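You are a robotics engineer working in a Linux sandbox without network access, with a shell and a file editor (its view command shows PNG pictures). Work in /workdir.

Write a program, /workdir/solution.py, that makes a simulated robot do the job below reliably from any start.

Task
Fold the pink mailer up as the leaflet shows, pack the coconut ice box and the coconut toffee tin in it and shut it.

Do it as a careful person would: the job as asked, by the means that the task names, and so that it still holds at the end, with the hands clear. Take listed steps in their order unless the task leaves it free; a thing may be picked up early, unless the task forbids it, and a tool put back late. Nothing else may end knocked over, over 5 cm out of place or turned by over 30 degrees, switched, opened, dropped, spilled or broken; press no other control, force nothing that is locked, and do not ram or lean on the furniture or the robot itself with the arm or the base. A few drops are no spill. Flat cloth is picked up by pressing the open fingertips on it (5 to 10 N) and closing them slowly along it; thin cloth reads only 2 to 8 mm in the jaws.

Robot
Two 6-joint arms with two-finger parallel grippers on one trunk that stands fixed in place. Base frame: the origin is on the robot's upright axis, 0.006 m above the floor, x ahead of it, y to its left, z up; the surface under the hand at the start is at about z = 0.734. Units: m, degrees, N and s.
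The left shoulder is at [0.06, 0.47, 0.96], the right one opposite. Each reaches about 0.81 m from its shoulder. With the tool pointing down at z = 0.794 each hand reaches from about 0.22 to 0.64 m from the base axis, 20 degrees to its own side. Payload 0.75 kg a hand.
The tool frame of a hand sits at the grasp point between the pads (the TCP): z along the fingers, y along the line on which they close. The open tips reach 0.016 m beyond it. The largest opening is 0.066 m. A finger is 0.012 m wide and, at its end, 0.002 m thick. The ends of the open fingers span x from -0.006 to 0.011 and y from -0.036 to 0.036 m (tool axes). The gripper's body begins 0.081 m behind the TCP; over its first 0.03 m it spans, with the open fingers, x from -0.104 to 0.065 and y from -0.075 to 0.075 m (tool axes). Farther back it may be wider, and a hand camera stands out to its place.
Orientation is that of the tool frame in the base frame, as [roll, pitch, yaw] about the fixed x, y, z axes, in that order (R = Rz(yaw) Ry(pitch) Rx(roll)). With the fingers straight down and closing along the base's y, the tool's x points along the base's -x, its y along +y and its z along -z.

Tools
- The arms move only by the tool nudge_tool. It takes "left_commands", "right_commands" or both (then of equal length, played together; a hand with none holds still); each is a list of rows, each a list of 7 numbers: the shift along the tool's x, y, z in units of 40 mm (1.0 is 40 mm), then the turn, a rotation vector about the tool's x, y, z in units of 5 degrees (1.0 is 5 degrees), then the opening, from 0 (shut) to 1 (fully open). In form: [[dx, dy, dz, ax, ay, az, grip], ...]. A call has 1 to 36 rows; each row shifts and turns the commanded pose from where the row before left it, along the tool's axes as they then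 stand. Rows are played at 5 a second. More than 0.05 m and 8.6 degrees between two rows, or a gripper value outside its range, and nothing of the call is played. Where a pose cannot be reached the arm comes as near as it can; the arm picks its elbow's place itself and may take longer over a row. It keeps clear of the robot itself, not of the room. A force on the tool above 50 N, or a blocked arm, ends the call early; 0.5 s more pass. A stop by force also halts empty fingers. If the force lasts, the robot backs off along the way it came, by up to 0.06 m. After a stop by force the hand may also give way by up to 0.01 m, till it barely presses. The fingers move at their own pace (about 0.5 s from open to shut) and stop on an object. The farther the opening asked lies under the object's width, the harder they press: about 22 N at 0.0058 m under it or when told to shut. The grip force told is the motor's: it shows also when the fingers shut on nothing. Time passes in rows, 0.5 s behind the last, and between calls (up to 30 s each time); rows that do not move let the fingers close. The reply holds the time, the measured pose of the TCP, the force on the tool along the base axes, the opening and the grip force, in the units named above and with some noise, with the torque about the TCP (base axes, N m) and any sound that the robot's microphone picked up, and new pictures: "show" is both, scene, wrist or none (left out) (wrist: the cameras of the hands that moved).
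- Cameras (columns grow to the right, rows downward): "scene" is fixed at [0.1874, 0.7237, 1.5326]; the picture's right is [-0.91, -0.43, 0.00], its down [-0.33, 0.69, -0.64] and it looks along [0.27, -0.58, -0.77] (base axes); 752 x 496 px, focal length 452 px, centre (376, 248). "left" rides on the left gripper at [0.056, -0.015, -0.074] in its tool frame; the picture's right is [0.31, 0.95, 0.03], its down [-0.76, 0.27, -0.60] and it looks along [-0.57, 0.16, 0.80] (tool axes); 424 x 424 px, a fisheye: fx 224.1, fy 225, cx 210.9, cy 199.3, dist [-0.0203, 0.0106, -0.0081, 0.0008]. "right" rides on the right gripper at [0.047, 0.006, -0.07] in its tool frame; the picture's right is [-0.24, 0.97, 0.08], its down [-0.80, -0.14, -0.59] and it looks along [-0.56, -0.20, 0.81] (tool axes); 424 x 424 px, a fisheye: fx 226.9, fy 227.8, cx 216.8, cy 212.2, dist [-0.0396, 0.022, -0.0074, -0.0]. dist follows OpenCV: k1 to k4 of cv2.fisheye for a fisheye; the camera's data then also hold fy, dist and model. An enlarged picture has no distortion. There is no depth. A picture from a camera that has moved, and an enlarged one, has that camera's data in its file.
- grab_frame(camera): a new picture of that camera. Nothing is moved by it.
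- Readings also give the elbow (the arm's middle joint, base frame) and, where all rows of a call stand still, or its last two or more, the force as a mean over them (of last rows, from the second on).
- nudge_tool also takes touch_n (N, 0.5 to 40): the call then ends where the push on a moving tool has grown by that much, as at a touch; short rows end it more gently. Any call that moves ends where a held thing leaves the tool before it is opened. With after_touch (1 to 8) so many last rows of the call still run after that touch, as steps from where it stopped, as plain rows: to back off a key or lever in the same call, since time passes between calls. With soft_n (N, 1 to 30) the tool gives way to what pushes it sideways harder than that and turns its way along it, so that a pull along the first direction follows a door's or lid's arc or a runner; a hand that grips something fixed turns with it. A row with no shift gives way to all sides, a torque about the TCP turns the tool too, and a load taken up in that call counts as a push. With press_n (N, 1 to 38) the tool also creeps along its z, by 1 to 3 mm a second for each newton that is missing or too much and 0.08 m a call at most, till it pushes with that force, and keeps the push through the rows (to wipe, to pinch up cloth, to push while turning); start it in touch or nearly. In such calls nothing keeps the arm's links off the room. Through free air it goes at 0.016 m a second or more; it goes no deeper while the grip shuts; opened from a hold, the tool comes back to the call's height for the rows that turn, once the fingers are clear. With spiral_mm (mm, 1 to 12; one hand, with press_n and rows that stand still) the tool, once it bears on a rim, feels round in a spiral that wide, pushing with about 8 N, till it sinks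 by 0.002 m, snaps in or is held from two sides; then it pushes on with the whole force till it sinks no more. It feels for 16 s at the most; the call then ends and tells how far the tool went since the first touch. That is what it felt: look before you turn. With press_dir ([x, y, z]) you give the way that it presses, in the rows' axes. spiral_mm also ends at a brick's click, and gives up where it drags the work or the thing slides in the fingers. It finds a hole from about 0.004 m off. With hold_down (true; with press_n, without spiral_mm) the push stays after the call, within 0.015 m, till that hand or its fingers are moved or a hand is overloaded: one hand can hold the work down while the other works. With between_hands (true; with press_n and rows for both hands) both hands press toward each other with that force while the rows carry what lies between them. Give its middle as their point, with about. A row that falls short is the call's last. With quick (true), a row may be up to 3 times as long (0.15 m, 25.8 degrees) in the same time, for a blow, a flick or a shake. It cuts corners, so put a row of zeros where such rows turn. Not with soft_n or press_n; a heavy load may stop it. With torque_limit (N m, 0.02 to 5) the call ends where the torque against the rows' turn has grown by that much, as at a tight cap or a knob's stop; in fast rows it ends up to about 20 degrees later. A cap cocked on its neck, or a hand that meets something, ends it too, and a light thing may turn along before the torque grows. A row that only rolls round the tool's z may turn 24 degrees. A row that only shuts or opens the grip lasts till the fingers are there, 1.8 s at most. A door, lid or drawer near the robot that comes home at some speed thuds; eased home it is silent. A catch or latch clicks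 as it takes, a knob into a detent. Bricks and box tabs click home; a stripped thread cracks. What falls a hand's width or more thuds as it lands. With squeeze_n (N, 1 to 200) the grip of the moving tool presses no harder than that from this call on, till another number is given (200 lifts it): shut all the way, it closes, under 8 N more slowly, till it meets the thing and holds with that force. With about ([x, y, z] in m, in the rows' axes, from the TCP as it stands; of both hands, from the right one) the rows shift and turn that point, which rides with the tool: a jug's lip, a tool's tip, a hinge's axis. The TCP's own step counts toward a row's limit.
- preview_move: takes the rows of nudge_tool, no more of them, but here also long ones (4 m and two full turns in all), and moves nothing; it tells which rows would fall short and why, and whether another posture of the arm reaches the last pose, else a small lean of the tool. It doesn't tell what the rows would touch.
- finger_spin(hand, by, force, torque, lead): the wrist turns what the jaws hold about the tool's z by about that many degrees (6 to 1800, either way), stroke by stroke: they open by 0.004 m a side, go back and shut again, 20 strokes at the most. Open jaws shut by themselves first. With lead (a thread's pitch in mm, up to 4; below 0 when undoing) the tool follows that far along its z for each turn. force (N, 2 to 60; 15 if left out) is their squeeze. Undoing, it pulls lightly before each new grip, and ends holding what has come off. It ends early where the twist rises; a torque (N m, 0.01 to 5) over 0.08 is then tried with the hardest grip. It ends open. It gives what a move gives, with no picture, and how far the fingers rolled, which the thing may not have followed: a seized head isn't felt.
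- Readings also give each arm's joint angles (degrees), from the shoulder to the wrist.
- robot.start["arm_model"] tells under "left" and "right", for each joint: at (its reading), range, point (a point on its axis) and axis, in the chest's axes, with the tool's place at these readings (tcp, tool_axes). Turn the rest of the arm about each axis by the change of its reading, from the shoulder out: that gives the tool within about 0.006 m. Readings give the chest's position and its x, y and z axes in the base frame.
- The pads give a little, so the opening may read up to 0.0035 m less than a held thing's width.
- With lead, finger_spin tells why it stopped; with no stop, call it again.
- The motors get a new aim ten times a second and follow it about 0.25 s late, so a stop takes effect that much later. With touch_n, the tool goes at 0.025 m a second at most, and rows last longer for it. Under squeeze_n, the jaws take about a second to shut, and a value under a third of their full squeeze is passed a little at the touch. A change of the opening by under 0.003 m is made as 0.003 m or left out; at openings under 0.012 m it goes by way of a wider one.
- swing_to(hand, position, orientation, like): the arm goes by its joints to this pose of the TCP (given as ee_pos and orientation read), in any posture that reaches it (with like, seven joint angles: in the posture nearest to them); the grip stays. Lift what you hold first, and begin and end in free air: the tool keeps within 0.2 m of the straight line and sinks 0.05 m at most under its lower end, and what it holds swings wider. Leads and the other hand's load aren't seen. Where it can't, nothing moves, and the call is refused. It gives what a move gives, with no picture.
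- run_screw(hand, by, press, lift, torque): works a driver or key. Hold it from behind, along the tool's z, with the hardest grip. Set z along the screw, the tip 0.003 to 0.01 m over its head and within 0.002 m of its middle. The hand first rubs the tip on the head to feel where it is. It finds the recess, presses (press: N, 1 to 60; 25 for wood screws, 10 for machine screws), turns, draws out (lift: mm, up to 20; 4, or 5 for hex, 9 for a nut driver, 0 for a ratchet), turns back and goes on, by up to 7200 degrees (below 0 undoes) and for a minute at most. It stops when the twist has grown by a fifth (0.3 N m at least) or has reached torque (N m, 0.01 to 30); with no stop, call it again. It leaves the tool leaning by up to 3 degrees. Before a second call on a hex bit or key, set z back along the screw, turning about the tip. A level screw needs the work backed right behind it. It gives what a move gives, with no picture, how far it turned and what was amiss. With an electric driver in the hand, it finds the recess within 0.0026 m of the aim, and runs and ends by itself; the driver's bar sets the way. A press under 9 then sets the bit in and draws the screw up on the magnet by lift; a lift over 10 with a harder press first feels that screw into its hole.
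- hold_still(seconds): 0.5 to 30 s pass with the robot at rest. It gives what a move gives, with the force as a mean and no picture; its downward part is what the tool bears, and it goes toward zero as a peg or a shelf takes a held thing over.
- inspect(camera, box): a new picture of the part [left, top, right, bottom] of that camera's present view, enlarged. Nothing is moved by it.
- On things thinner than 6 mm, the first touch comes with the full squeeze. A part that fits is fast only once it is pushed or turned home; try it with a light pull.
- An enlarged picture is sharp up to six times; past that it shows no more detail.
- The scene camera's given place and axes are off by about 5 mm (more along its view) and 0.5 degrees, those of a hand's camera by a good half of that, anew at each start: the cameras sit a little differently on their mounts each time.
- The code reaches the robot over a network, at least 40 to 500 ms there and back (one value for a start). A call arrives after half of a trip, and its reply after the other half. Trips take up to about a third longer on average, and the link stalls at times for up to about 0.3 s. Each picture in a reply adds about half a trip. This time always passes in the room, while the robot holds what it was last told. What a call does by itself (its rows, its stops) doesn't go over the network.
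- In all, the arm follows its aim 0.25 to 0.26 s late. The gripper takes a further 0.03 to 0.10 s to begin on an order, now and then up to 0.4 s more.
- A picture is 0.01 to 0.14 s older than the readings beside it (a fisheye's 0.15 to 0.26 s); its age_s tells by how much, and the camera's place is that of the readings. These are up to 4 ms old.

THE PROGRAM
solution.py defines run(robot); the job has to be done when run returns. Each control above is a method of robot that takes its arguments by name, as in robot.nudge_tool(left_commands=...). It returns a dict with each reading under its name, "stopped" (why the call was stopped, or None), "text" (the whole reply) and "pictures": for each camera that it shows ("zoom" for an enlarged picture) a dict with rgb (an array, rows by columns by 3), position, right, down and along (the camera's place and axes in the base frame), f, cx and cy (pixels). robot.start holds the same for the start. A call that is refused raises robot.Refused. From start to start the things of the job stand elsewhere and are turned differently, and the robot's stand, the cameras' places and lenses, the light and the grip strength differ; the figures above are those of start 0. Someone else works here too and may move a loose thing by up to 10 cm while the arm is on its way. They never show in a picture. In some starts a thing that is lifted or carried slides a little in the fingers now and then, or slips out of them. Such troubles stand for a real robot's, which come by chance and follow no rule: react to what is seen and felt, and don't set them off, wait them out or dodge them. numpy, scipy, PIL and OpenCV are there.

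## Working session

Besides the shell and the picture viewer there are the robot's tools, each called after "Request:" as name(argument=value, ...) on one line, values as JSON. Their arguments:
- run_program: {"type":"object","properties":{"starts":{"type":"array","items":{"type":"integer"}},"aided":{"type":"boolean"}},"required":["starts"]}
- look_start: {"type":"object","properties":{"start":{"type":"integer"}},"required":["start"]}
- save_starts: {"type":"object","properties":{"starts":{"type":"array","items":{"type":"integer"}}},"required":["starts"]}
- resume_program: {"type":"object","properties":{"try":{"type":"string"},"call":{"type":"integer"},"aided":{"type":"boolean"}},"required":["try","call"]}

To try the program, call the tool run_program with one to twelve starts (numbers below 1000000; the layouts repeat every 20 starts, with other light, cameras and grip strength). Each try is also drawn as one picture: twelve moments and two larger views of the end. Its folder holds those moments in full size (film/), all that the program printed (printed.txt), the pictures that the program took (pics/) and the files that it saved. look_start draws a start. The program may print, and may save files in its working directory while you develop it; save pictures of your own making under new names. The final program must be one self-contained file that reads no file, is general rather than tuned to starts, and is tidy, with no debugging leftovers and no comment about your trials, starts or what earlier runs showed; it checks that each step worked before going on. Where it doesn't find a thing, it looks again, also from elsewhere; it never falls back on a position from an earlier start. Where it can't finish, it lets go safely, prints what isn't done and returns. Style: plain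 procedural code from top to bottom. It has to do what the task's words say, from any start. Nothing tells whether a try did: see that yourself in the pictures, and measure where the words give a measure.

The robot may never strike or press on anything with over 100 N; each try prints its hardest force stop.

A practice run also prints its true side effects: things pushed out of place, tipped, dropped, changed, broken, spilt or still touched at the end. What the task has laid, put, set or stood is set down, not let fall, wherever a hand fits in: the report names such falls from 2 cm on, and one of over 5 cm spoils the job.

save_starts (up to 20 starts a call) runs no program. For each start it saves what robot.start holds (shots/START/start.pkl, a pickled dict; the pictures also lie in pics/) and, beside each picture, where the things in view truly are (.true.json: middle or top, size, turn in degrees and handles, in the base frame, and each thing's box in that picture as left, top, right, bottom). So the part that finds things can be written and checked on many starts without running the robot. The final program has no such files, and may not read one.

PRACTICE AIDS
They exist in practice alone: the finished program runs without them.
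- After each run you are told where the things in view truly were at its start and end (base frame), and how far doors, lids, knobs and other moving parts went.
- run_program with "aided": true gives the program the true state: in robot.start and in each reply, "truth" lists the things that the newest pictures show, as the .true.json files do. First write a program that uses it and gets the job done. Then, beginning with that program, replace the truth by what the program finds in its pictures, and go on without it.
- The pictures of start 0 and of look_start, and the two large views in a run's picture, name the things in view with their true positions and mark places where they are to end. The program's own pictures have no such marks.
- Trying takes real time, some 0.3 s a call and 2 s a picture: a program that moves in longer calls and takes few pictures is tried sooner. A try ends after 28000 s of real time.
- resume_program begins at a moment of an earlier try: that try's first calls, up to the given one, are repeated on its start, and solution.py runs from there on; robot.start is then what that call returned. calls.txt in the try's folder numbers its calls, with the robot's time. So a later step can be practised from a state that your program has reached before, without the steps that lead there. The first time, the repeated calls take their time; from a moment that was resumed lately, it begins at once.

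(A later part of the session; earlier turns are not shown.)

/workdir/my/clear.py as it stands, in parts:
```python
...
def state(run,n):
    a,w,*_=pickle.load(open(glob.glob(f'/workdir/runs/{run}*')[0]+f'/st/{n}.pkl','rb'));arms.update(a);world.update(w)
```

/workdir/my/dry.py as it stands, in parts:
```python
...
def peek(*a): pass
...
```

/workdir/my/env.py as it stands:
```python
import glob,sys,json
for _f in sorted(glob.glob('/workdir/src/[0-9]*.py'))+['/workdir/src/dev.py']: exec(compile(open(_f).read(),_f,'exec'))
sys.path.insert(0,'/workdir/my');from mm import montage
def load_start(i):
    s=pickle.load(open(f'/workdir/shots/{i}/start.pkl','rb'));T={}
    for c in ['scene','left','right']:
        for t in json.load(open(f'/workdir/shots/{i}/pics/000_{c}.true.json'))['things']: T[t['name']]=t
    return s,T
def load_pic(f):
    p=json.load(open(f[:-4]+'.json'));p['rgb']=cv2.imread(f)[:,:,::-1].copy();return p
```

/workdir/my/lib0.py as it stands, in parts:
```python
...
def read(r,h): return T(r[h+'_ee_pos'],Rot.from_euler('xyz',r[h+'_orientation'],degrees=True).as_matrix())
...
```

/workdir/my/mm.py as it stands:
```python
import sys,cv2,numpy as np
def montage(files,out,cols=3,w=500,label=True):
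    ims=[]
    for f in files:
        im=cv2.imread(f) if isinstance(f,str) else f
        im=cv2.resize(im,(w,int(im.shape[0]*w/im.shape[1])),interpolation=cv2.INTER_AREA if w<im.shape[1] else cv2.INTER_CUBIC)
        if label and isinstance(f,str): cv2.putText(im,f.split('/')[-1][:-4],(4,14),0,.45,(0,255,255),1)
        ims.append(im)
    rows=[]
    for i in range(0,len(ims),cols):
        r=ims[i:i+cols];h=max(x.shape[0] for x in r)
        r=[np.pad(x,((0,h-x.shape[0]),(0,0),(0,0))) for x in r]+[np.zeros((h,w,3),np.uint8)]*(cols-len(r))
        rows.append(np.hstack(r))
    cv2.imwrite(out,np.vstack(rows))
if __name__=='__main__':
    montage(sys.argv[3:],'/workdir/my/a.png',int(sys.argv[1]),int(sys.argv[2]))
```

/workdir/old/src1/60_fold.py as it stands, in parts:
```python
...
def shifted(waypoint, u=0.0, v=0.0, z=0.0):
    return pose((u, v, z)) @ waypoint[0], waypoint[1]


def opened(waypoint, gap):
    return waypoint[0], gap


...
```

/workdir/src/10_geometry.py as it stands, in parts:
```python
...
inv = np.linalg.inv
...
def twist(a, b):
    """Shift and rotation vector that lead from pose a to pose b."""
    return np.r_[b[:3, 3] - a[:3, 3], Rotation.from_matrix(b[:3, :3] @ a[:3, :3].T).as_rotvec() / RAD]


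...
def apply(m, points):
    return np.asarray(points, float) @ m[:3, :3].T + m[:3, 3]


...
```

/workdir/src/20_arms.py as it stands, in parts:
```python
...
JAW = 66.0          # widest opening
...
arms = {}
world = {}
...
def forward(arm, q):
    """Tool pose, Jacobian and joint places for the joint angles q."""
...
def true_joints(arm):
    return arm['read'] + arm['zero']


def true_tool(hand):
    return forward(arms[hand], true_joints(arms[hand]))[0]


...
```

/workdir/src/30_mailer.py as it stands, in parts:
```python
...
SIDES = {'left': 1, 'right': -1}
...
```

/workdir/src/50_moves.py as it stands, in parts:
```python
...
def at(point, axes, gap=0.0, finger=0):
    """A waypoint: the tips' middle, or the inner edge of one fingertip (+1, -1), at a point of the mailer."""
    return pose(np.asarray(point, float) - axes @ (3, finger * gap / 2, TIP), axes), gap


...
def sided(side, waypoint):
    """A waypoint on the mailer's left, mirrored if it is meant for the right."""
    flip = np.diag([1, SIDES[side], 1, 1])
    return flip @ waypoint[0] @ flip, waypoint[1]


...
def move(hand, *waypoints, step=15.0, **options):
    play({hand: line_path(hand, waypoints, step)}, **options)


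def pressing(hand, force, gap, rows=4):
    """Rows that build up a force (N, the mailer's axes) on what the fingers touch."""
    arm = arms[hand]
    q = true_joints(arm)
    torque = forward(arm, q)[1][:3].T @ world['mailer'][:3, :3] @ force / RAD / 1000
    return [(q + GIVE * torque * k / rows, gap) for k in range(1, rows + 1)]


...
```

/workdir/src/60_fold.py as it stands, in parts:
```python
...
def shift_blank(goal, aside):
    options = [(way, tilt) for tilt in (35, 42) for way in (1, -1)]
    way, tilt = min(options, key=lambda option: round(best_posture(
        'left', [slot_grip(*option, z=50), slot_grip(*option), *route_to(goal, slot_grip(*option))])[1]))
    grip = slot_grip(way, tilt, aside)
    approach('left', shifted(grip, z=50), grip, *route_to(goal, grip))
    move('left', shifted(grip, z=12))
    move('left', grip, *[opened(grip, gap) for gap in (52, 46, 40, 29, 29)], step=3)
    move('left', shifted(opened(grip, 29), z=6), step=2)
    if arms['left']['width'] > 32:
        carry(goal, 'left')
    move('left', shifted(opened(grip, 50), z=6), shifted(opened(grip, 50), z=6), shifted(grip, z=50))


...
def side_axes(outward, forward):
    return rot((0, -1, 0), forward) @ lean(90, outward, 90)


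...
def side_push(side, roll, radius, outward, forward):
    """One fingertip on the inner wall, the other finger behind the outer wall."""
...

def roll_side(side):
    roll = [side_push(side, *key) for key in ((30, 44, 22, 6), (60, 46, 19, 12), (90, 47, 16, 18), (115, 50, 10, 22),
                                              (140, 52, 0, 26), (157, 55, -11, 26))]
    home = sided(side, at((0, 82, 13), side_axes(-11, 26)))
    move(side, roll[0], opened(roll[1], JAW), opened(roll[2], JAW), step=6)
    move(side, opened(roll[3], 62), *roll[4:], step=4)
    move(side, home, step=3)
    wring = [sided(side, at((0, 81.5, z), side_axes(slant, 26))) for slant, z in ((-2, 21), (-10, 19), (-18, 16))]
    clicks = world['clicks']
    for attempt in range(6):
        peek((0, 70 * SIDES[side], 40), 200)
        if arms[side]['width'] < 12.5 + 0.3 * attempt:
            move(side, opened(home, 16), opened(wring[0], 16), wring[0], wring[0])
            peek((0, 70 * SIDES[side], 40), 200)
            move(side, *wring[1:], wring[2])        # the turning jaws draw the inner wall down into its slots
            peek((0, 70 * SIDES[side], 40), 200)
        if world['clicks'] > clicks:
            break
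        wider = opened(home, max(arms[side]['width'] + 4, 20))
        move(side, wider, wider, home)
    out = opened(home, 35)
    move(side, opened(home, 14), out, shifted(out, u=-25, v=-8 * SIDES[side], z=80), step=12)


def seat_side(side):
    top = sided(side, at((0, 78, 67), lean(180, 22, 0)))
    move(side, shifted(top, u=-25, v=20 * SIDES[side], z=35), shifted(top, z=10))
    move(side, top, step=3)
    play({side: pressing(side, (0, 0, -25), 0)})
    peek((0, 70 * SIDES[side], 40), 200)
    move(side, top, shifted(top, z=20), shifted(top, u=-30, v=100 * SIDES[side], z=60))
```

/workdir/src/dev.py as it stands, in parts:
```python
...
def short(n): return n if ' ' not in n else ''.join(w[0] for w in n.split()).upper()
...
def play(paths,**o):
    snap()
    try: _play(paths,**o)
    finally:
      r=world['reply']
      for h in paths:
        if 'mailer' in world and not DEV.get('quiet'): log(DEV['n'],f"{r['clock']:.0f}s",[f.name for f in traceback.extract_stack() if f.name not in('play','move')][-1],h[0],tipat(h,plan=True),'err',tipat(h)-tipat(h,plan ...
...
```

Request:
run_program(starts=[26,34,23], aided=true)

```text
start 26: the program ran to its end; ended at 1076 s after 523 calls; force stops 1, the hardest at 52 N; side effects: gift flap is still touched; picture: runs/042_start26/film.png
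truly, at the start (base frame, m): pink mailer middle [0.385, 0.248, 0.748], turned -92.0 degrees; coconut ice box middle [0.538, -0.087, 0.761], turned -14.0 degrees; pink mailer inside top [0.389, 0.248, 0.75], turned -92.0 degrees; coconut toffee tin middle [0.46, -0.033, 0.76], turned 105.0 degrees; pink mailer right inner wall middle [0.377, 0.064, 0.748], turned to 0.0 degrees (shut 90.0, open 0.0); pink mailer right wall top middle [0.379, 0.099, 0.748], turned to 0.0 degrees (shut 90.0, open 0.0); pink mailer front wall middle [0.297, 0.252, 0.748], turned to 0.0 degrees (shut 90.0, open 0.0); pink mailer left front ear middle [0.302, 0.357, 0.748], turned to -0.0 degrees (shut 90.0, open 0.0); pink mailer right front ear middle [0.294, 0.147, 0.748], turned to -0.0 degrees (shut 90.0, open 0.0); pink mailer left outer wall middle [0.389, 0.363, 0.748], turned to -0.0 degrees (shut 90.0, open 0.0); pink mailer right outer wall middle [0.38, 0.133, 0.748], turned to -0.0 degrees (shut 90.0, open 0.0); pink mailer left wall top middle [0.391, 0.398, 0.748], turned to 0.0 degrees (shut 90.0, open 0.0); pink mailer back wall middle [0.473, 0.245, 0.748], turned to -0.0 degrees (shut 90.0, open 0.0); pink mailer left back ear middle [0.476, 0.35, 0.748], turned to 0.0 degrees (shut 90.0, open 0.0); black sweets tray middle [0.507, -0.068, 0.753], turned -133.0 degrees; pink mailer left inner wall middle [0.392, 0.432, 0.748], turned to 0.0 degrees (shut 90.0, open 0.0)
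truly, at the end (base frame, m): pink mailer middle [0.388, 0.099, 0.748], turned -83.0 degrees; coconut ice box middle [0.389, 0.137, 0.759], turned 13.0 degrees; pink mailer inside top [0.392, 0.1, 0.75], turned -83.0 degrees; coconut toffee tin middle [0.389, 0.079, 0.759], turned -23.0 degrees; pink mailer tuck flap middle [0.367, 0.097, 0.899], turned to 78.0 degrees (shut 90.0, open 0.0); pink mailer right inner wall middle [0.399, 0.013, 0.809], turned to 64.9 degrees (shut 90.0, open 0.0); pink mailer right wall top middle [0.403, -0.019, 0.803], turned to 55.5 degrees (shut 90.0, open 0.0); pink mailer right outer wall middle [0.401, -0.002, 0.774], turned to 54.1 degrees (shut 90.0, open 0.0); pink mailer right lid wing middle [0.416, 0.05, 0.854], turned to 148.1 degrees (shut 90.0, open 0.0); pink mailer right front ear middle [0.353, 0.035, 0.779], turned to 143.0 degrees (shut 90.0, open 0.0); pink mailer right back ear middle [0.438, 0.045, 0.779], turned to 142.9 degrees (shut 90.0, open 0.0); pink mailer lid middle [0.42, 0.103, 0.859], turned to 31.5 degrees (shut 90.0, open 0.0); pink mailer left lid wing middle [0.391, 0.171, 0.848], turned to 93.9 degrees (shut 90.0, open 0.0); pink mailer front wall middle [0.331, 0.092, 0.78], turned to 87.6 degrees (shut 90.0, open 0.0); pink mailer back wall middle [0.445, 0.106, 0.78], turned to 87.5 degrees (shut 90.0, open 0.0); pink mailer left inner wall middle [0.375, 0.201, 0.812], turned to 66.5 degrees (shut 90.0, open 0.0)
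truly, parts that move: pink mailer right inner wall turns from 90 (shut) to 0 (open) degrees: 0 at the start, 0 to 86.5 on the way, 64.9 at the end; pink mailer right wall top turns from 90 (shut) to 0 (open) degrees: 0 at the start, -0.1 to 97.8 on the way, 55.5 at the end; pink mailer front wall turns from 90 (shut) to 0 (open) degrees: 0 at the start, 0 to 151 on the way, 87.6 at the end; pink mailer left front ear turns from 90 (shut) to 0 (open) degrees: -0 at the start, -40.5 to 161.2 on the way, 88 at the end; pink mailer right front ear turns from 90 (shut) to 0 (open) degrees: -0 at the start, -38.8 to 162.7 on the way, 143 at the end; pink mailer left outer wall turns from 90 (shut) to 0 (open) degrees: -0 at the start, -0 to 90.6 on the way, 44.3 at the end; pink mailer right outer wall turns from 90 (shut) to 0 (open) degrees: -0 at the start, -3 to 89.6 on the way, 54.1 at the end; pink mailer left wall top turns from 90 (shut) to 0 (open) degrees: 0 at the start, 0 to 91.5 on the way, 48.2 at the end

start 34: the program ran to its end; ended at 358 s after 203 calls; force stops 0; side effects: gift left front ear is still touched; gift right side is still touched; gift right inner is still touched; picture: runs/042_start34/film.png
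truly, at the start (base frame, m): pink mailer middle [0.315, 0.001, 0.735], turned -109.0 degrees; coconut ice box middle [0.423, -0.36, 0.747], turned -121.0 degrees; pink mailer inside top [0.319, 0.0, 0.736], turned -109.0 degrees; coconut toffee tin middle [0.376, -0.316, 0.747], turned -34.0 degrees; pink mailer front wall middle [0.232, 0.031, 0.735], turned to 0.0 degrees (shut 90.0, open 0.0); pink mailer right outer wall middle [0.277, -0.107, 0.735], turned to -0.0 degrees (shut 90.0, open 0.0); pink mailer right front ear middle [0.198, -0.069, 0.735], turned to -0.0 degrees (shut 90.0, open 0.0); pink mailer back wall middle [0.398, -0.028, 0.735], turned to -0.0 degrees (shut 90.0, open 0.0); pink mailer right wall top middle [0.265, -0.14, 0.735], turned to 0.0 degrees (shut 90.0, open 0.0); pink mailer left outer wall middle [0.353, 0.11, 0.735], turned to -0.0 degrees (shut 90.0, open 0.0); pink mailer right back ear middle [0.362, -0.126, 0.735], turned to 0.0 degrees (shut 90.0, open 0.0); pink mailer left front ear middle [0.268, 0.129, 0.735], turned to -0.0 degrees (shut 90.0, open 0.0); pink mailer left back ear middle [0.432, 0.071, 0.735], turned to 0.0 degrees (shut 90.0, open 0.0); pink mailer right inner wall middle [0.254, -0.172, 0.735], turned to 0.0 degrees (shut 90.0, open 0.0); pink mailer left wall top middle [0.365, 0.143, 0.735], turned to 0.0 degrees (shut 90.0, open 0.0); pink mailer lid middle [0.48, -0.057, 0.735], turned to -0.0 degrees (shut 90.0, open 0.0)
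truly, at the end (base frame, m): pink mailer middle [0.345, -0.017, 0.735], turned -112.0 degrees; coconut ice box middle [0.423, -0.36, 0.747], turned -121.0 degrees; pink mailer inside top [0.349, -0.018, 0.736], turned -112.0 degrees; coconut toffee tin middle [0.376, -0.316, 0.747], turned -34.0 degrees; pink mailer right wall top middle [0.29, -0.156, 0.735], turned to 0.1 degrees (shut 90.0, open 0.0); pink mailer left front ear middle [0.301, 0.105, 0.754], turned to 49.0 degrees (shut 90.0, open 0.0); pink mailer right outer wall middle [0.303, -0.124, 0.735], turned to -0.0 degrees (shut 90.0, open 0.0); pink mailer right inner wall middle [0.277, -0.188, 0.735], turned to -0.1 degrees (shut 90.0, open 0.0); pink mailer left outer wall middle [0.388, 0.09, 0.735], turned to 0.0 degrees (shut 90.0, open 0.0); pink mailer right back ear middle [0.387, -0.147, 0.735], turned to 0.6 degrees (shut 90.0, open 0.0); pink mailer right front ear middle [0.226, -0.082, 0.735], turned to 0.6 degrees (shut 90.0, open 0.0); pink mailer left wall top middle [0.401, 0.122, 0.735], turned to -0.0 degrees (shut 90.0, open 0.0); pink mailer left inner wall middle [0.414, 0.154, 0.735], turned to -0.0 degrees (shut 90.0, open 0.0); pink mailer front wall middle [0.264, 0.016, 0.735], turned to 0.0 degrees (shut 90.0, open 0.0); pink mailer back wall middle [0.427, -0.05, 0.735], turned to 0.0 degrees (shut 90.0, open 0.0); pink mailer left back ear middle [0.465, 0.048, 0.735], turned to 0.0 degrees (shut 90.0, open 0.0)
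truly, parts that move: pink mailer front wall turns from 90 (shut) to 0 (open) degrees: 0 at the start, 0 to 0 on the way, 0 at the end; pink mailer right outer wall turns from 90 (shut) to 0 (open) degrees: -0 at the start, -0 to -0 on the way, -0 at the end; pink mailer right front ear turns from 90 (shut) to 0 (open) degrees: -0 at the start, -0 to 0.6 on the way, 0.6 at the end; pink mailer back wall turns from 90 (shut) to 0 (open) degrees: -0 at the start, -0 to -0 on the way, 0 at the end; pink mailer right wall top turns from 90 (shut) to 0 (open) degrees: 0 at the start, 0 to 0.2 on the way, 0.1 at the end; pink mailer left outer wall turns from 90 (shut) to 0 (open) degrees: -0 at the start, -0 to -0 on the way, 0 at the end; pink mailer right back ear turns from 90 (shut) to 0 (open) degrees: 0 at the start, 0 to 0.6 on the way, 0.6 at the end; pink mailer left front ear turns from 90 (shut) to 0 (open) degrees: -0 at the start, -0 to 88.4 on the way, 49 at the end

start 23: the program ran to its end; ended at 901 s after 508 calls; force stops 0; side effects: none; picture: runs/042_start23/film.png
truly, at the start (base frame, m): pink mailer middle [0.318, 0.143, 0.738], turned -70.0 degrees; coconut ice box middle [0.49, -0.18, 0.751], turned 14.0 degrees; pink mailer inside top [0.321, 0.144, 0.739], turned -70.0 degrees; coconut toffee tin middle [0.458, -0.097, 0.75], turned 123.0 degrees; pink mailer right inner wall middle [0.38, -0.031, 0.738], turned to 0.0 degrees (shut 90.0, open 0.0); black sweets tray middle [0.465, -0.15, 0.742], turned -166.0 degrees; pink mailer right wall top middle [0.368, 0.002, 0.738], turned to 0.0 degrees (shut 90.0, open 0.0); pink mailer left lid wing middle [0.45, 0.291, 0.738], turned to 0.0 degrees (shut 90.0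, open 0.0); pink mailer left back ear middle [0.364, 0.271, 0.738], turned to 0.0 degrees (shut 90.0, open 0.0); pink mailer right front ear middle [0.272, 0.015, 0.738], turned to -0.0 degrees (shut 90.0, open 0.0); pink mailer right outer wall middle [0.356, 0.035, 0.738], turned to -0.0 degrees (shut 90.0, open 0.0); pink mailer lid middle [0.482, 0.202, 0.738], turned to -0.0 degrees (shut 90.0, open 0.0); pink mailer back wall middle [0.401, 0.173, 0.738], turned to -0.0 degrees (shut 90.0, open 0.0); pink mailer tuck flap middle [0.56, 0.23, 0.738], turned to -0.0 degrees (shut 90.0, open 0.0); mailer leaflet middle [0.688, 0.31, 0.869], turned -82.0 degrees; pink mailer left outer wall middle [0.279, 0.251, 0.738], turned to -0.0 degrees (shut 90.0, open 0.0)
truly, at the end (base frame, m): pink mailer middle [0.399, 0.083, 0.738], turned -85.0 degrees; pink mailer left wall top middle [0.392, 0.163, 0.801], turned to 89.0 degrees (shut 90.0, open 0.0); pink mailer right wall top middle [0.405, 0.003, 0.801], turned to 87.8 degrees (shut 90.0, open 0.0); pink mailer left lid wing middle [0.394, 0.156, 0.775], turned to 89.1 degrees (shut 90.0, open 0.0); pink mailer left outer wall middle [0.392, 0.167, 0.77], turned to 89.6 degrees (shut 90.0, open 0.0); pink mailer left inner wall middle [0.392, 0.159, 0.77], turned to 90.4 degrees (shut 90.0, open 0.0); pink mailer right lid wing middle [0.406, 0.013, 0.775], turned to 92.7 degrees (shut 90.0, open 0.0); pink mailer right outer wall middle [0.406, 0.0, 0.77], turned to 89.6 degrees (shut 90.0, open 0.0); pink mailer right inner wall middle [0.405, 0.007, 0.77], turned to 91.6 degrees (shut 90.0, open 0.0); pink mailer lid middle [0.399, 0.083, 0.799], turned to 91.4 degrees (shut 90.0, open 0.0); pink mailer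 front wall middle [0.342, 0.079, 0.769], turned to 89.4 degrees (shut 90.0, open 0.0); pink mailer back wall middle [0.454, 0.088, 0.77], turned to 90.9 degrees (shut 90.0, open 0.0); black sweets tray middle [0.465, -0.15, 0.742], turned -166.0 degrees; mailer leaflet middle [0.689, 0.311, 0.869], turned -82.0 degrees
truly, parts that move: pink mailer right inner wall turns from 90 (shut) to 0 (open) degrees: 0 at the start, 0 to 111.7 on the way, 91.6 at the end; pink mailer right wall top turns from 90 (shut) to 0 (open) degrees: 0 at the start, -0.1 to 94.2 on the way, 87.8 at the end; pink mailer left lid wing turns from 90 (shut) to 0 (open) degrees: 0 at the start, 0 to 160.9 on the way, 89.1 at the end; pink mailer left back ear turns from 90 (shut) to 0 (open) degrees: 0 at the start, -35.8 to 156.4 on the way, 89.5 at the end; pink mailer right front ear turns from 90 (shut) to 0 (open) degrees: -0 at the start, -24.4 to 163.1 on the way, 89.5 at the end; pink mailer right outer wall turns from 90 (shut) to 0 (open) degrees: -0 at the start, -3.3 to 90.4 on the way, 89.6 at the end; pink mailer lid turns from 90 (shut) to 0 (open) degrees: -0 at the start, -1.4 to 91.4 on the way, 91.4 at the end; pink mailer back wall turns from 90 (shut) to 0 (open) degrees: -0 at the start, -0.2 to 146.2 on the way, 90.9 at the end
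```

```bash
cd /workdir; ./T 34 0 140 042 | head -60; echo; ./T 26 60 345 042 | grep -v -e ' look ' -e pin_blank -e fold_ear
```

```text
  T3 @315,1,-19
9 [1.1 0.3 -0.1 -3.3 -1. 3.] [1.6 0. 0.1 -0.3 0.2 0.1]
9 [-0.6 0.1 -0.7 2.4 -0.1 0.6] [2.2 3.1 -2.7 -0.3 0.2 0.1]
CAL [3.1 2.8 1. 0. 0. -0.5] 0.8463186108666408
65 shift_blank l [0 73 14] e[1 2 1] F[-4 1 2] w57.9
66 shift_blank l [0 73 2] e[3 0 2] F[-5 3 4] w28.8
67 shift_blank l [0 73 8] e[1 2 1] F[4 -1 -3] w28.8
68 shift_blank l [0 73 52] e[1 1 1] F[5 -2 -4] w58.6
70 look l [-60 135 180] e[0 -1 0] F[0 -1 0] w65.6
  T72 @326,-4,-20
75 shift_blank l [0 71 14] e[1 1 0] F[-5 2 2] w57.9
76 shift_blank l [0 71 2] e[3 1 2] F[-5 1 3] w29.1
77 shift_blank l [0 71 8] e[1 2 0] F[5 -2 -4] w28.8
78 shift_blank l [0 71 52] e[2 2 0] F[6 -2 -3] w57.9
80 look l [-60 135 180] e[1 -1 1] F[-1 0 1] w65.9
  T82 @334,-9,-21
85 shift_blank l [0 75 14] e[1 1 1] F[-5 1 2] w57.9
86 shift_blank l [0 75 2] e[4 0 2] F[-3 1 4] w29.4
87 shift_blank l [0 75 8] e[1 1 1] F[5 -2 -4] w29.4
88 shift_blank l [0 75 52] e[1 1 0] F[5 -1 -4] w58.2
90 look l [-60 135 180] e[0 0 0] F[5 -2 -1] w65.9
  T92 @338,-13,-21
95 shift_blank l [0 73 14] e[4 0 2] F[-2 -1 2] w57.3
96 shift_blank l [0 73 2] e[4 0 2] F[-1 0 2] w29.1
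97 shift_blank l [0 73 8] e[0 1 0] F[5 -2 -4] w29.1
98 shift_blank l [0 73 52] e[0 1 -1] F[4 -2 -2] w58.2
100 look l [-60 135 180] e[1 -2 0] F[0 0 0] w65.9
  T102 @341,-16,-21
105 shift_blank l [0 69 14] e[0 1 1] F[-4 2 2] w57.9
106 shift_blank l [0 69 2] e[4 -1 2] F[-4 1 3] w29.1
107 shift_blank l [0 69 8] e[1 1 0] F[5 -3 -4] w28.8
108 shift_blank l [0 69 52] e[1 2 -1] F[7 -2 -3] w57.9
110 look l [-60 135 180] e[1 -1 1] F[1 0 0] w65.9
115 shift_blank l [0 77 14] e[0 1 0] F[-5 1 3] w57.9
116 shift_blank l [0 77 2] e[3 0 2] F[-4 1 3] w28.8
117 shift_blank l [0 77 8] e[1 2 0] F[5 -1 -3] w28.8
118 shift_blank l [0 77 52] e[1 1 1] F[6 -2 -3] w57.9
122 pin_blank r [0 -140 19] e[1 -2 -1] F[-1 -3 2] w55.7
123 pin_blank r [0 -140 3] e[0 1 3] F[-2 -6 10] w55.7
124 pin_blank r [-2 -144 -1] e[1 4 6] F[1 2 14] w55.7
126 look l [-60 135 180] e[0 -1 0] F[3 -2 -1] w65.9
  T128 @343,-17,-21
131 lift_ear l [82 108 20] e[0 -2 -1] F[-7 3 2] w65.9
132 lift_ear l [82 108 4] e[1 -2 3] F[-5 2 2] w65.9
133 lift_ear l [82 96 8] e[0 5 0] F[-10 5 3] w65.9
134 lift_ear l [82 50 56] e[0 0 1] F[-10 4 0] w65.9
135 lift_ear l [82 136 96] e[0 -1 1] F[10 -3 -1] w65.9

67 shift_blank l [0 73 14] e[0 0 1] F[-3 1 3] w58.1
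68 shift_blank l [0 73 2] e[0 0 2] F[-10 4 10] w34.1
69 shift_blank l [0 73 8] e[0 0 0] F[4 0 -5] w34.1
70 carry l [-38 -2 8] e[0 1 0] F[4 -1 -4] w34.1
71 shift_blank l [0 73 52] e[1 -1 1] F[2 -1 -2] w58.1
  T75 @345,175,-2
86 lift_ear l [82 108 20] e[0 0 0] F[-6 2 2] w66.0
87 lift_ear l [82 108 4] e[0 -1 4] F[-6 3 11] w66.0
88 lift_ear l [82 96 10] e[0 7 -1] F[-10 8 6] w66.0
89 lift_ear l [82 50 56] e[0 -1 6] F[-7 3 9] w65.6
90 lift_ear l [82 136 96] e[0 1 -2] F[2 -1 -2] w66.0
97 lift_ear l [82 108 20] e[-1 -1 0] F[-4 2 2] w66.0
98 lift_ear l [82 108 4] e[1 -2 4] F[-2 1 9] w66.0
99 lift_ear l [82 96 10] e[-2 0 0] F[-4 1 2] w66.0
100 lift_ear l [82 50 56] e[-1 0 0] F[-5 3 2] w66.0
101 lift_ear l [82 136 96] e[1 0 0] F[5 -2 -2] w66.0
108 lift_ear l [82 108 20] e[-2 -1 1] F[-4 1 2] w66.0
109 lift_ear l [82 108 4] e[0 -3 4] F[-3 2 11] w65.9
110 lift_ear l [82 96 10] e[-1 1 -1] F[-5 3 1] w66.0
111 lift_ear l [82 50 56] e[-1 2 0] F[-6 3 1] w66.0
112 lift_ear l [82 136 96] e[0 1 0] F[5 -1 -2] w66.0
121 raise_wall l [86 97 21] e[2 0 0] F[-4 5 1] w2.1
123 raise_wall l [35 100 28] e[2 1 3] F[3 3 2] w3.3
125 raise_wall l [56 106 31] e[0 1 1] F[-6 2 4] w2.0
128 carry l [124 81 31] e[-1 0 1] F[-7 0 3] w2.0
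129 release_ear l [56 190 91] e[0 0 1] F[0 0 -2] w66.0
  T132 @390,164,-16 RBE=-18
  T140  back=89
145 lift_ear l [-82 108 20] e[0 -1 1] F[1 1 2] w66.0
146 lift_ear l [-82 108 4] e[-1 -1 4] F[-5 4 16] w66.0
147 lift_ear l [-82 96 10] e[-1 5 -1] F[-5 7 2] w66.0
148 lift_ear l [-82 50 56] e[-1 1 0] F[-4 2 0] w66.0
149 lift_ear l [-82 136 96] e[-1 1 0] F[-1 -1 -2] w66.0
  T152  LFE=44
158 raise_wall l [-86 97 21] e[-1 0 0] F[-5 2 2] w2.0
160 raise_wall l [-35 100 28] e[-1 3 2] F[-11 4 8] w3.1
162 raise_wall l [-56 106 31] e[2 2 -1] F[3 1 -1] w2.0
165 carry l [-125 124 31] e[0 0 0] F[4 0 -4] w2.0
166 release_ear l [-56 190 91] e[-1 1 -1] F[3 0 -4] w65.5
  T171 @350,203,-9 LFE=-5 RFE=-20
  T183  front=91 LFE=161
  T188  front=86 LFE=95
  T196  back=73 LBE=157
  T203  LBE=93
208 grip_front_wall l [-56 56 75] e[1 1 1] F[-2 1 2] w50.3
209 grip_front_wall l [-56 38 45] e[0 0 -2] F[-3 2 2] w2.2
212 carry l [-59 28 45] e[0 0 1] F[5 0 -3] w2.2
  T215 @356,205,5 tilt1
  T223 @358,209,7 tilt1 RFE=163
  T230  RFE=96
  T238 @357,207,6 tilt1 front=89 back=67 RBE=157
  T245  RBE=93
250 square_back_wall r [160 -105 108] e[-2 0 1] F[-7 -4 2] w0.0
251 square_back_wall r [72 -105 120] e[2 -2 0] F[5 4 -3] w0.0
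  T252  back=92 RW=3
253 square_back_wall r [22 -175 120] e[1 0 0] F[4 3 -3] w0.0
  T259  back=89
265 raise_side l [-56 50 78] e[1 0 -1] F[4 -3 -3] w2.2
266 raise_side r [0 -208 45] e[1 0 1] F[-3 -5 2] w0.0
267 raise_side l [-56 38 45] e[-1 0 0] F[-3 4 4] w2.2
267 raise_side r [0 -186 59] e[1 0 0] F[-4 -5 0] w0.0
  T268  RO=30 RT=9 RI=8
269 raise_side r [0 -86 114] e[1 -2 0] F[-6 -8 0] w0.0
  T270  RO=84
271 carry l [-45 -100 45] e[-1 2 -2] F[-4 8 3] w2.3
271 carry r [8 -226 114] e[0 -1 1] F[6 5 -2] w0.0
272 roll_side r [2 -58 61] e[0 3 4] F[1 1 4] w66.0
273 roll_side r [-2 -72 19] e[5 5 16] F[-3 -4 9] w37.7
274 roll_side r [0 -82 14] e[4 9 20] F[4 8 6] w17.9
  T275 @384,72,7 back=86 RFE=89 RBE=89 RO=89 RT=96 RI=66
276 roll_side r [0 -82 14] e[4 8 18] F[3 4 4] w18.3
278 roll_side r [0 -82 14] e[3 8 18] F[1 4 7] w18.1
  T279 @383,70,6
280 roll_side r [0 -82 14] e[3 7 18] F[1 2 4] w18.4
282 roll_side r [0 -82 14] e[4 6 18] F[2 2 2] w18.1
  T283 @382,68,5 RT=93 RI=69
284 roll_side r [0 -82 14] e[4 6 18] F[2 2 5] w17.7
  T285  RI=72
286 roll_side r [0 -82 14] e[4 5 17] F[0 2 5] w17.3
287 roll_side r [-25 -74 94] e[0 0 2] F[2 0 -2] w35.5
  T293  RT=56 RI=43
295 seat_side r [0 -78 77] e[-1 0 0] F[-4 -5 1] w0.0
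296 seat_side r [0 -78 67] e[0 0 1] F[1 1 2] w0.0
297 seat_side r [-12 -93 31] e[12 15 34] F[6 8 20] w0.0
  T298 @380,67,5 tilt1 RO=60 RT=60 RI=57
299 seat_side r [-30 -178 127] e[-1 1 -1] F[4 4 0] w0.0
  T303  RT=56 RI=43
305 release_front_wall l [-56 143 123] e[0 -1 -1] F[4 -2 -2] w66.0
  T308  RO=55
311 grip_front_wall r [-56 -56 75] e[0 -1 1] F[-3 -4 1] w50.5
312 grip_front_wall r [-56 -38 45] e[6 7 13] F[-1 -5 12] w2.3
  T315 @383,68,5 back=90 RBE=93 RO=75 RT=61 RI=53
318 raise_side r [-56 -50 78] e[-3 2 1] F[3 5 -2] w2.3
319 raise_side l [0 208 45] e[-1 0 -1] F[-4 3 3] w0.0
320 raise_side r [-56 -38 45] e[-6 2 12] F[-17 -24 20] w2.6
320 raise_side l [0 186 59] e[1 3 0] F[0 4 -1] w0.0
  T321 @380,64,7 front=84 LO=14 LT=22 LI=15 RO=68 RI=46
322 raise_side l [0 86 114] e[0 1 0] F[-4 4 0] w0.0
  T323  LO=71 LT=28 LI=10
324 roll_side l [2 58 61] e[1 -2 3] F[0 0 4] w65.9
325 roll_side l [-2 72 18] e[1 -1 3] F[-2 5 4] w35.2
326 roll_side l [0 82 13] e[-2 -6 8] F[-5 2 3] w17.5
  T327  back=86 LFE=92 LO=91 LT=70 LI=104
328 roll_side l [0 82 13] e[0 -1 9] F[-2 5 2] w11.9
  T329 @382,67,6 LBE=90 LI=111
330 roll_side l [0 82 21] e[1 -1 0] F[3 -7 0] w8.4
332 roll_side l [0 82 16] e[2 5 4] F[-8 20 8] w19.9
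334 roll_side l [0 82 13] e[1 1 1] F[-1 2 0] w12.9
  T335 @384,68,6
336 roll_side l [0 82 21] e[0 -1 0] F[3 -6 1] w8.4
338 roll_side l [0 82 16] e[1 5 4] F[-11 21 12] w19.8
340 roll_side l [0 82 13] e[1 1 0] F[-1 2 1] w12.9
342 roll_side l [0 82 21] e[0 0 0] F[4 -5 0] w8.4
344 roll_side l [0 82 16] e[1 5 3] F[-9 21 10] w20.1
```

View /workdir/runs/042_start23/film.png

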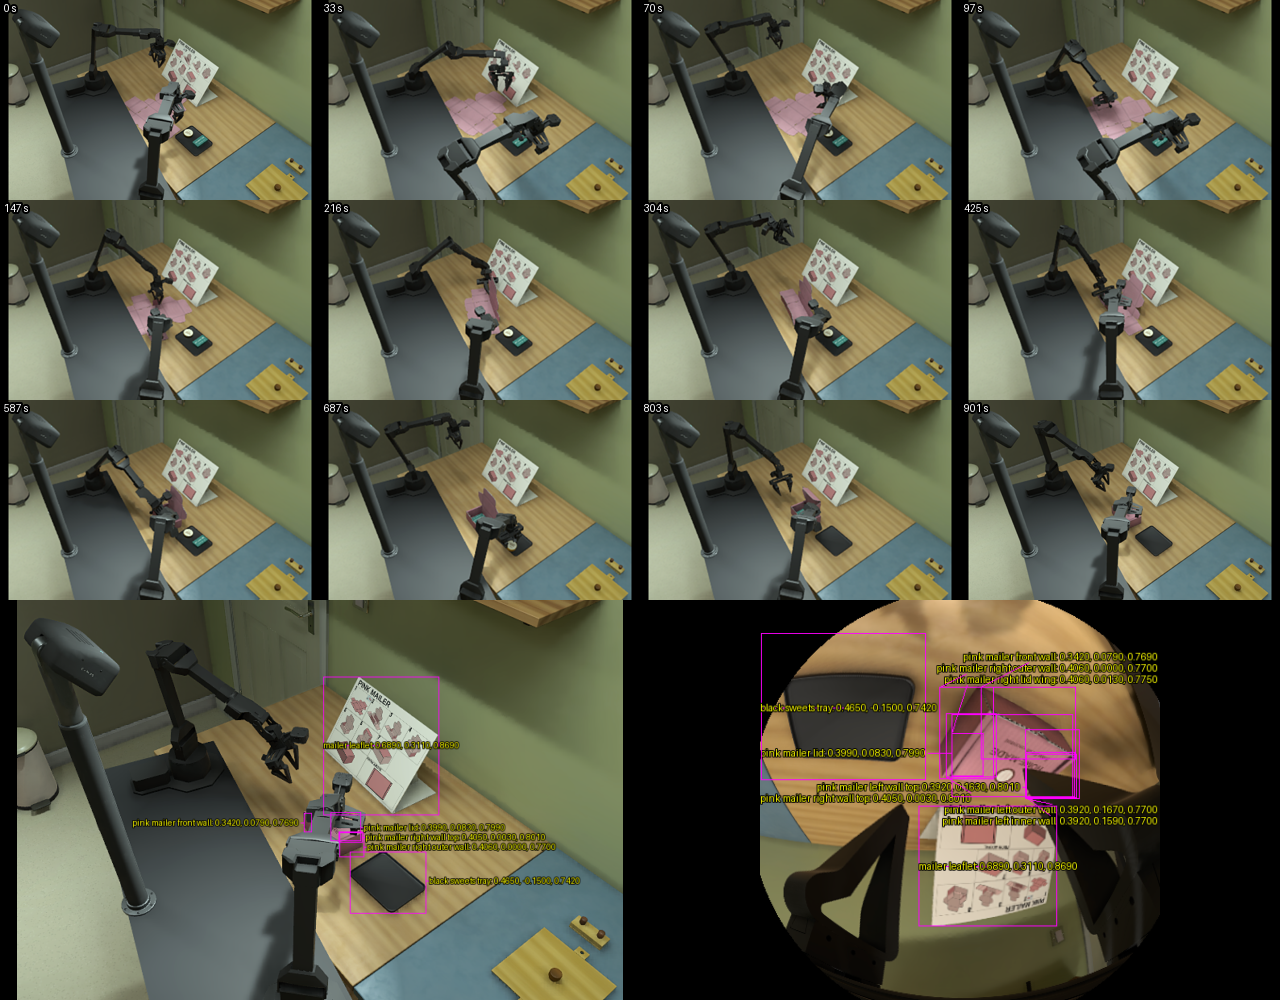

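```bash
cd /workdir && python3 my/mm.py 3 500 runs/042_start26/pics/{270,275,277,285}_zoom.png $(ls runs/042_start23/pics/2[3-6]*_zoom.png | sed -n '5,6p'); ./T 23 230 330 042 | grep -v ' look '; cat > my/t.py <<'EOF'
exec(open('/workdir/my/env.py').read());exec(open('/workdir/my/clear.py').read())
for r,ns in (('042_start34',(66,76,86)),('040_start34',(66,)),('042_start26',(68,))):
  for n in ns:
    state(r,n);a=arms['left'];M=inv(world['mailer']);print(r,n,a['q'],true_joints(a)-a['q'],twist(M@forward(a,a['q'])[0],M@true_tool('left')),apply(M@true_tool('left'),[(3,29,16),(3,-29,16)]).ravel(),a['zero'])
EOF
python3 my/t.py
```

```text
  T230  RFE=96
235 fold_ear r [108 -111 32] e[0 0 1] F[-6 -4 3] w0.0
236 fold_ear r [45 -44 33] e[-2 0 0] F[-5 -5 3] w0.0
  T238  RBE=152
239 fold_ear r [29 -139 84] e[1 0 0] F[4 4 -3] w0.0
  T245  RBE=89
250 square_back_wall r [160 -105 108] e[-1 1 0] F[-7 -4 1] w0.0
251 square_back_wall r [72 -105 120] e[2 0 2] F[6 4 -3] w0.0
  T252  back=92
253 square_back_wall r [22 -175 120] e[2 1 2] F[5 3 -4] w0.0
  T259 @379,162,5 back=86
262 raise_side l [-56 50 78] e[0 0 0] F[4 -2 -3] w2.4
263 raise_side r [0 -208 45] e[-1 -1 -1] F[-4 -4 1] w0.0
264 raise_side l [-56 38 45] e[2 1 0] F[-4 4 2] w2.4
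264 raise_side r [0 -186 59] e[1 -2 -2] F[-5 -5 0] w0.0
  T265 @381,164,5 RO=27 RT=9 RI=8
266 raise_side r [0 -86 114] e[1 -1 -1] F[-7 -9 1] w0.0
  T267  RO=82
268 carry l [-56 -60 45] e[1 0 1] F[-2 5 1] w2.4
268 carry r [-4 -185 114] e[1 0 1] F[7 4 -2] w0.0
269 roll_side r [2 -58 61] e[0 3 2] F[1 1 3] w66.1
270 roll_side r [-2 -72 18] e[3 2 5] F[-1 -2 3] w37.4
271 roll_side r [0 -82 13] e[3 4 11] F[-2 -1 6] w14.0
  T272 @390,67,6 RFE=90 RO=90 RT=69 RI=111
273 roll_side r [0 -82 13] e[4 4 11] F[-3 -6 2] w13.6
275 roll_side r [0 -82 13] e[4 3 11] F[-1 -3 3] w13.3
277 roll_side r [0 -82 13] e[4 3 11] F[-3 -3 1] w13.3
  T278 @390,65,5
279 roll_side r [0 -82 21] e[1 2 1] F[3 7 1] w8.8
  T280 @387,62,4
! 281 ['heard: click, click']
281 roll_side r [0 -82 16] e[4 -2 6] F[-10 -22 9] w20.3
  T282 @391,64,3 tilt1 RT=81 RI=100
283 roll_side r [-25 -74 93] e[1 1 0] F[0 0 -3] w35.3
  T287 @388,62,3
289 seat_side r [0 -78 77] e[-1 -1 0] F[-4 -6 0] w0.0
290 seat_side r [0 -78 67] e[0 0 1] F[1 2 2] w0.0
291 seat_side r [-11 -95 31] e[11 17 35] F[6 13 23] w0.0
  T292  RT=87 RI=92
293 seat_side r [-30 -178 127] e[-1 1 2] F[3 6 -1] w0.0
299 release_front_wall l [-56 143 123] e[0 -2 1] F[3 -3 -2] w65.8
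305 grip_front_wall r [-56 -56 75] e[1 0 -2] F[-4 -4 2] w50.4
306 grip_front_wall r [-56 -38 45] e[-1 1 0] F[-2 -5 3] w2.4
  T309 @386,62,3
312 raise_side r [-56 -50 78] e[0 0 0] F[4 5 -4] w2.4
313 raise_side l [0 208 45] e[1 1 1] F[-3 2 2] w0.0
314 raise_side r [-56 -38 45] e[1 -1 0] F[-4 -6 0] w2.4
314 raise_side l [0 186 59] e[-1 1 0] F[-1 1 -4] w0.0
  T315 @387,60,2 tilt1 LO=30 LT=9 LI=8
316 raise_side l [0 86 114] e[0 2 0] F[-4 4 1] w0.0
  T317  LO=84
318 roll_side l [2 58 61] e[0 -2 2] F[1 -1 4] w66.1
319 roll_side l [-2 72 18] e[1 -1 4] F[-2 3 4] w37.1
320 roll_side l [0 82 13] e[2 -2 10] F[-3 3 9] w13.3
  T321 @389,58,1 LFE=90 LO=90 LT=69 LI=111
322 roll_side l [0 82 13] e[2 -2 11] F[-2 5 3] w12.6
324 roll_side l [0 82 21] e[0 -1 1] F[2 -6 0] w8.8
  T325 @387,61,2
! 326 ['heard: click, click']
326 roll_side l [0 82 16] e[2 2 4] F[-7 17 9] w20.6
  T327 @390,60,3 LT=85 LI=95
328 roll_side l [-25 74 93] e[1 -1 -1] F[0 1 -3] w34.7
042_start34 66 [ 40.6  41.  100.8  57.3  39.5  65. ] [-0.1 -0.1 -0.2  0.3 -0.2  0.3] [ 3.  -0.1  1.8 -0.2 -0.2  0.6] [-25.9  72.8   4.   32.1  73.5   4.2] [ 1.1  0.3 -0.1 -3.3 -1.   3. ]
042_start34 76 [40.2 42.8 96.6 54.5 41.6 67.3] [-0.2 -0.1 -0.1  0.3 -0.1  0.2] [ 2.6  0.7  1.8 -0.2 -0.1  0.6] [-26.3  71.6   4.   31.7  72.2   4.1] [ 1.1  0.3 -0.1 -3.3 -1.   3. ]
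042_start34 86 [39.5 44.2 93.4 52.4 43.6 68.4] [-0.2  0.  -0.5 -0.  -0.   0.1] [ 3.6  0.5  1.5 -0.1 -0.3  0.3] [-25.3  75.6   3.5  32.7  75.9   3.9] [ 1.1  0.3 -0.1 -3.3 -1.   3. ]
040_start34 66 [ 40.6  41.1 100.7  57.3  39.6  65. ] [-0.2  0.1 -0.3  0.2 -0.1 -0.3] [ 2.9  0.3  0.8 -0.2 -0.4  0.1] [-25.9  73.5   2.9  32.1  73.6   3.3] [ 1.1  0.4 -0.1 -3.3 -1.   3. ]
042_start26 68 [  5.3  30.5 121.6  57.6  42.8  43.5] [-0.1 -0.3 -0.1 -0.4  0.5 -0.1] [-0.   0.1  2.3 -0.2 -0.2 -0.5] [-29.1  73.6   4.4  28.9  73.1   4.6] [ 0.8  0.4 -0.4  1.  -2.8  1.8][ WARN:0@0.007] global loadsave.cpp:275 findDecoder imread_('runs/042_start26/pics/270_zoom.png'): can't open/read file: check file path/integrity
Traceback (most recent call last):
  File "/workdir/my/mm.py", line 16, in <module>
    montage(sys.argv[3:],'/workdir/my/a.png',int(sys.argv[1]),int(sys.argv[2]))
    ~~~~~~~^^^^^^^^^^^^^^^^^^^^^^^^^^^^^^^^^^^^^^^^^^^^^^^^^^^^^^^^^^^^^^^^^^^^
  File "/workdir/my/mm.py", line 6, in montage
    im=cv2.resize(im,(w,int(im.shape[0]*w/im.shape[1])),interpolation=cv2.INTER_AREA if w<im.shape[1] else cv2.INTER_CUBIC)
                            ^^^^^^^^
AttributeError: 'NoneType' object has no attribute 'shape'
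```

View /workdir/my/a.png

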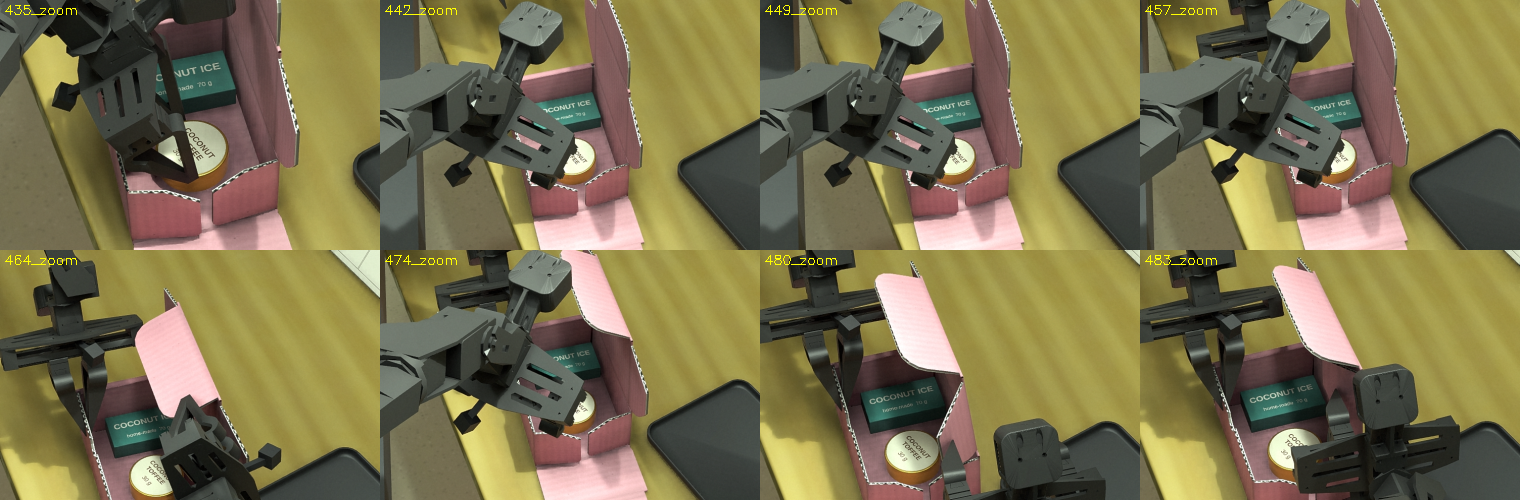

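```bash
cd /workdir && cat > P <<'EOF'
#!/bin/bash
# P run_start from to [cols width kind]: montage of the pictures taken in calls from..to
cd /workdir; python3 - "$@" <<'E'
import sys,glob,re;sys.path.insert(0,'my');from mm import montage
a=sys.argv;d=glob.glob('runs/'+a[1])[0];kind=a[6] if len(a)>6 else 'zoom'
calls=[int(re.match(r'\s*(\d+)',l).group(1)) for l in open(d+'/calls.txt') if re.search('inspect|grab_frame',l)]
f=sorted(x for x in glob.glob(d+'/pics/*.png') if not x.split('/')[-1].startswith('000'));calls=calls[-len(f):]
s=[(c,x) for c,x in zip(calls,f) if int(a[2])<=c<=int(a[3]) and re.search(kind,x.split('/')[-1])];print([c for c,x in s])
montage([x for c,x in s],'my/a.png',int(a[4]) if len(a)>4 else 4,int(a[5]) if len(a)>5 else 380)
E
EOF
chmod +x P; head -5 runs/042_start26/calls.txt | cut -c1-150; ./P 042_start26 268 279 3 500
```

```text
1 1.5 s swing_to
2 3.7 s swing_to
3 4.2 s grab_frame
4 6.3 s swing_to
5 7.8 s hold_still
[268, 270, 275, 277, 279]
```

View /workdir/my/a.png

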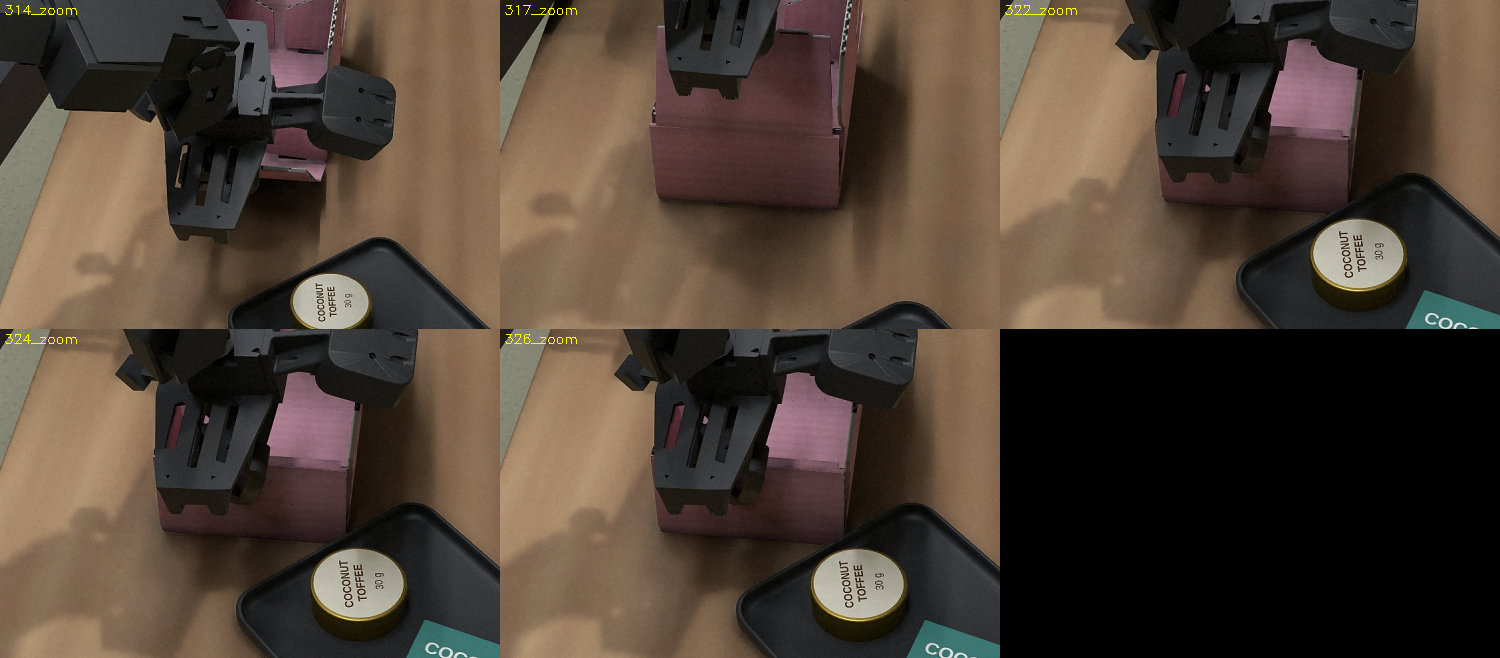

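```bash
cd /workdir && python3 - <<'EOF'
s=open('src/60_fold.py').read()
a=s.index("def roll_side");b=s.index("def seat_side")
s=s[:a]+'''def roll_side(side):
    """Roll the inner wall over the ears and down until its tabs click into the floor's slots."""
    roll = [side_push(side, *key) for key in ((30, 44, 22, 6), (60, 46, 19, 12), (90, 47, 16, 18), (115, 50, 10, 22),
                                              (135, 54, 0, 26), (148, 57, -8, 26), (157, 57, -11, 26))]
    home = sided(side, at((0, 82, 13), side_axes(-11, 26)))
    wring = [sided(side, at((0, 81.5, z), side_axes(slant, 26))) for slant, z in ((-2, 21), (-10, 19), (-18, 16))]
    move(side, roll[0], opened(roll[1], JAW), opened(roll[2], JAW), step=6)
    move(side, opened(roll[3], 62), *roll[4:], step=4)
    clicks = world['clicks']
    for attempt in range(7):
        move(side, home, step=3)
        peek((0, 70 * SIDES[side], 40), 200)
        if arms[side]['width'] < 12.5 + 0.5 * attempt:
            move(side, opened(home, 16), opened(wring[0], 16), wring[0], wring[0])
            move(side, *wring[1:], wring[2])        # the turning jaws draw the inner wall down into its slots
            peek((0, 70 * SIDES[side], 40), 200)
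            if world['clicks'] > clicks:
                break
            move(side, opened(home, 22))
        elif arms[side]['width'] < 15:
            move(side, opened(home, 20), opened(home, 20))
        else:                                       # the tabs stick on the floor: take a deeper hold
            move(side, roll[6], roll[5], roll[5], roll[6], step=4)
    out = opened(home, 35)
    move(side, opened(home, 14), out, shifted(out, u=-25, v=-8 * SIDES[side], z=80), step=12)


'''+s[b:]
s=s.replace('''    move('left', grip, *[opened(grip, gap) for gap in (52, 46, 40, 29, 29)], step=3)
''','''    move('left', shifted(grip, z=1), step=3)
    rows = pressing('left', (0, 0, -3), grip[1], 2)
    play({'left': rows + [(rows[-1][0], gap) for gap in (52, 46, 40, 29, 29)]})
''')
open('src/60_fold.py','w').write(s)
EOF
cat > my/t.py <<'EOF'
exec(open('/workdir/my/env.py').read())
ims=[]
for f in sorted(glob.glob('runs/042_start23/hp/*.pkl')):
    d=pickle.load(open(f,'rb'))
    if 'look' in d['who']:
        im=d['pic']['rgb'][:,:,::-1].copy();cv2.putText(im,f[-7:-4]+' '+d['hand'][0]+' '+','.join(short(p) for p in d['panels']),(4,20),0,.7,(0,255,255),2);ims.append(im)
print(len(ims));montage(ims,'my/a.png',7,280)
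EOF
python3 my/t.py
```

```text
36
```

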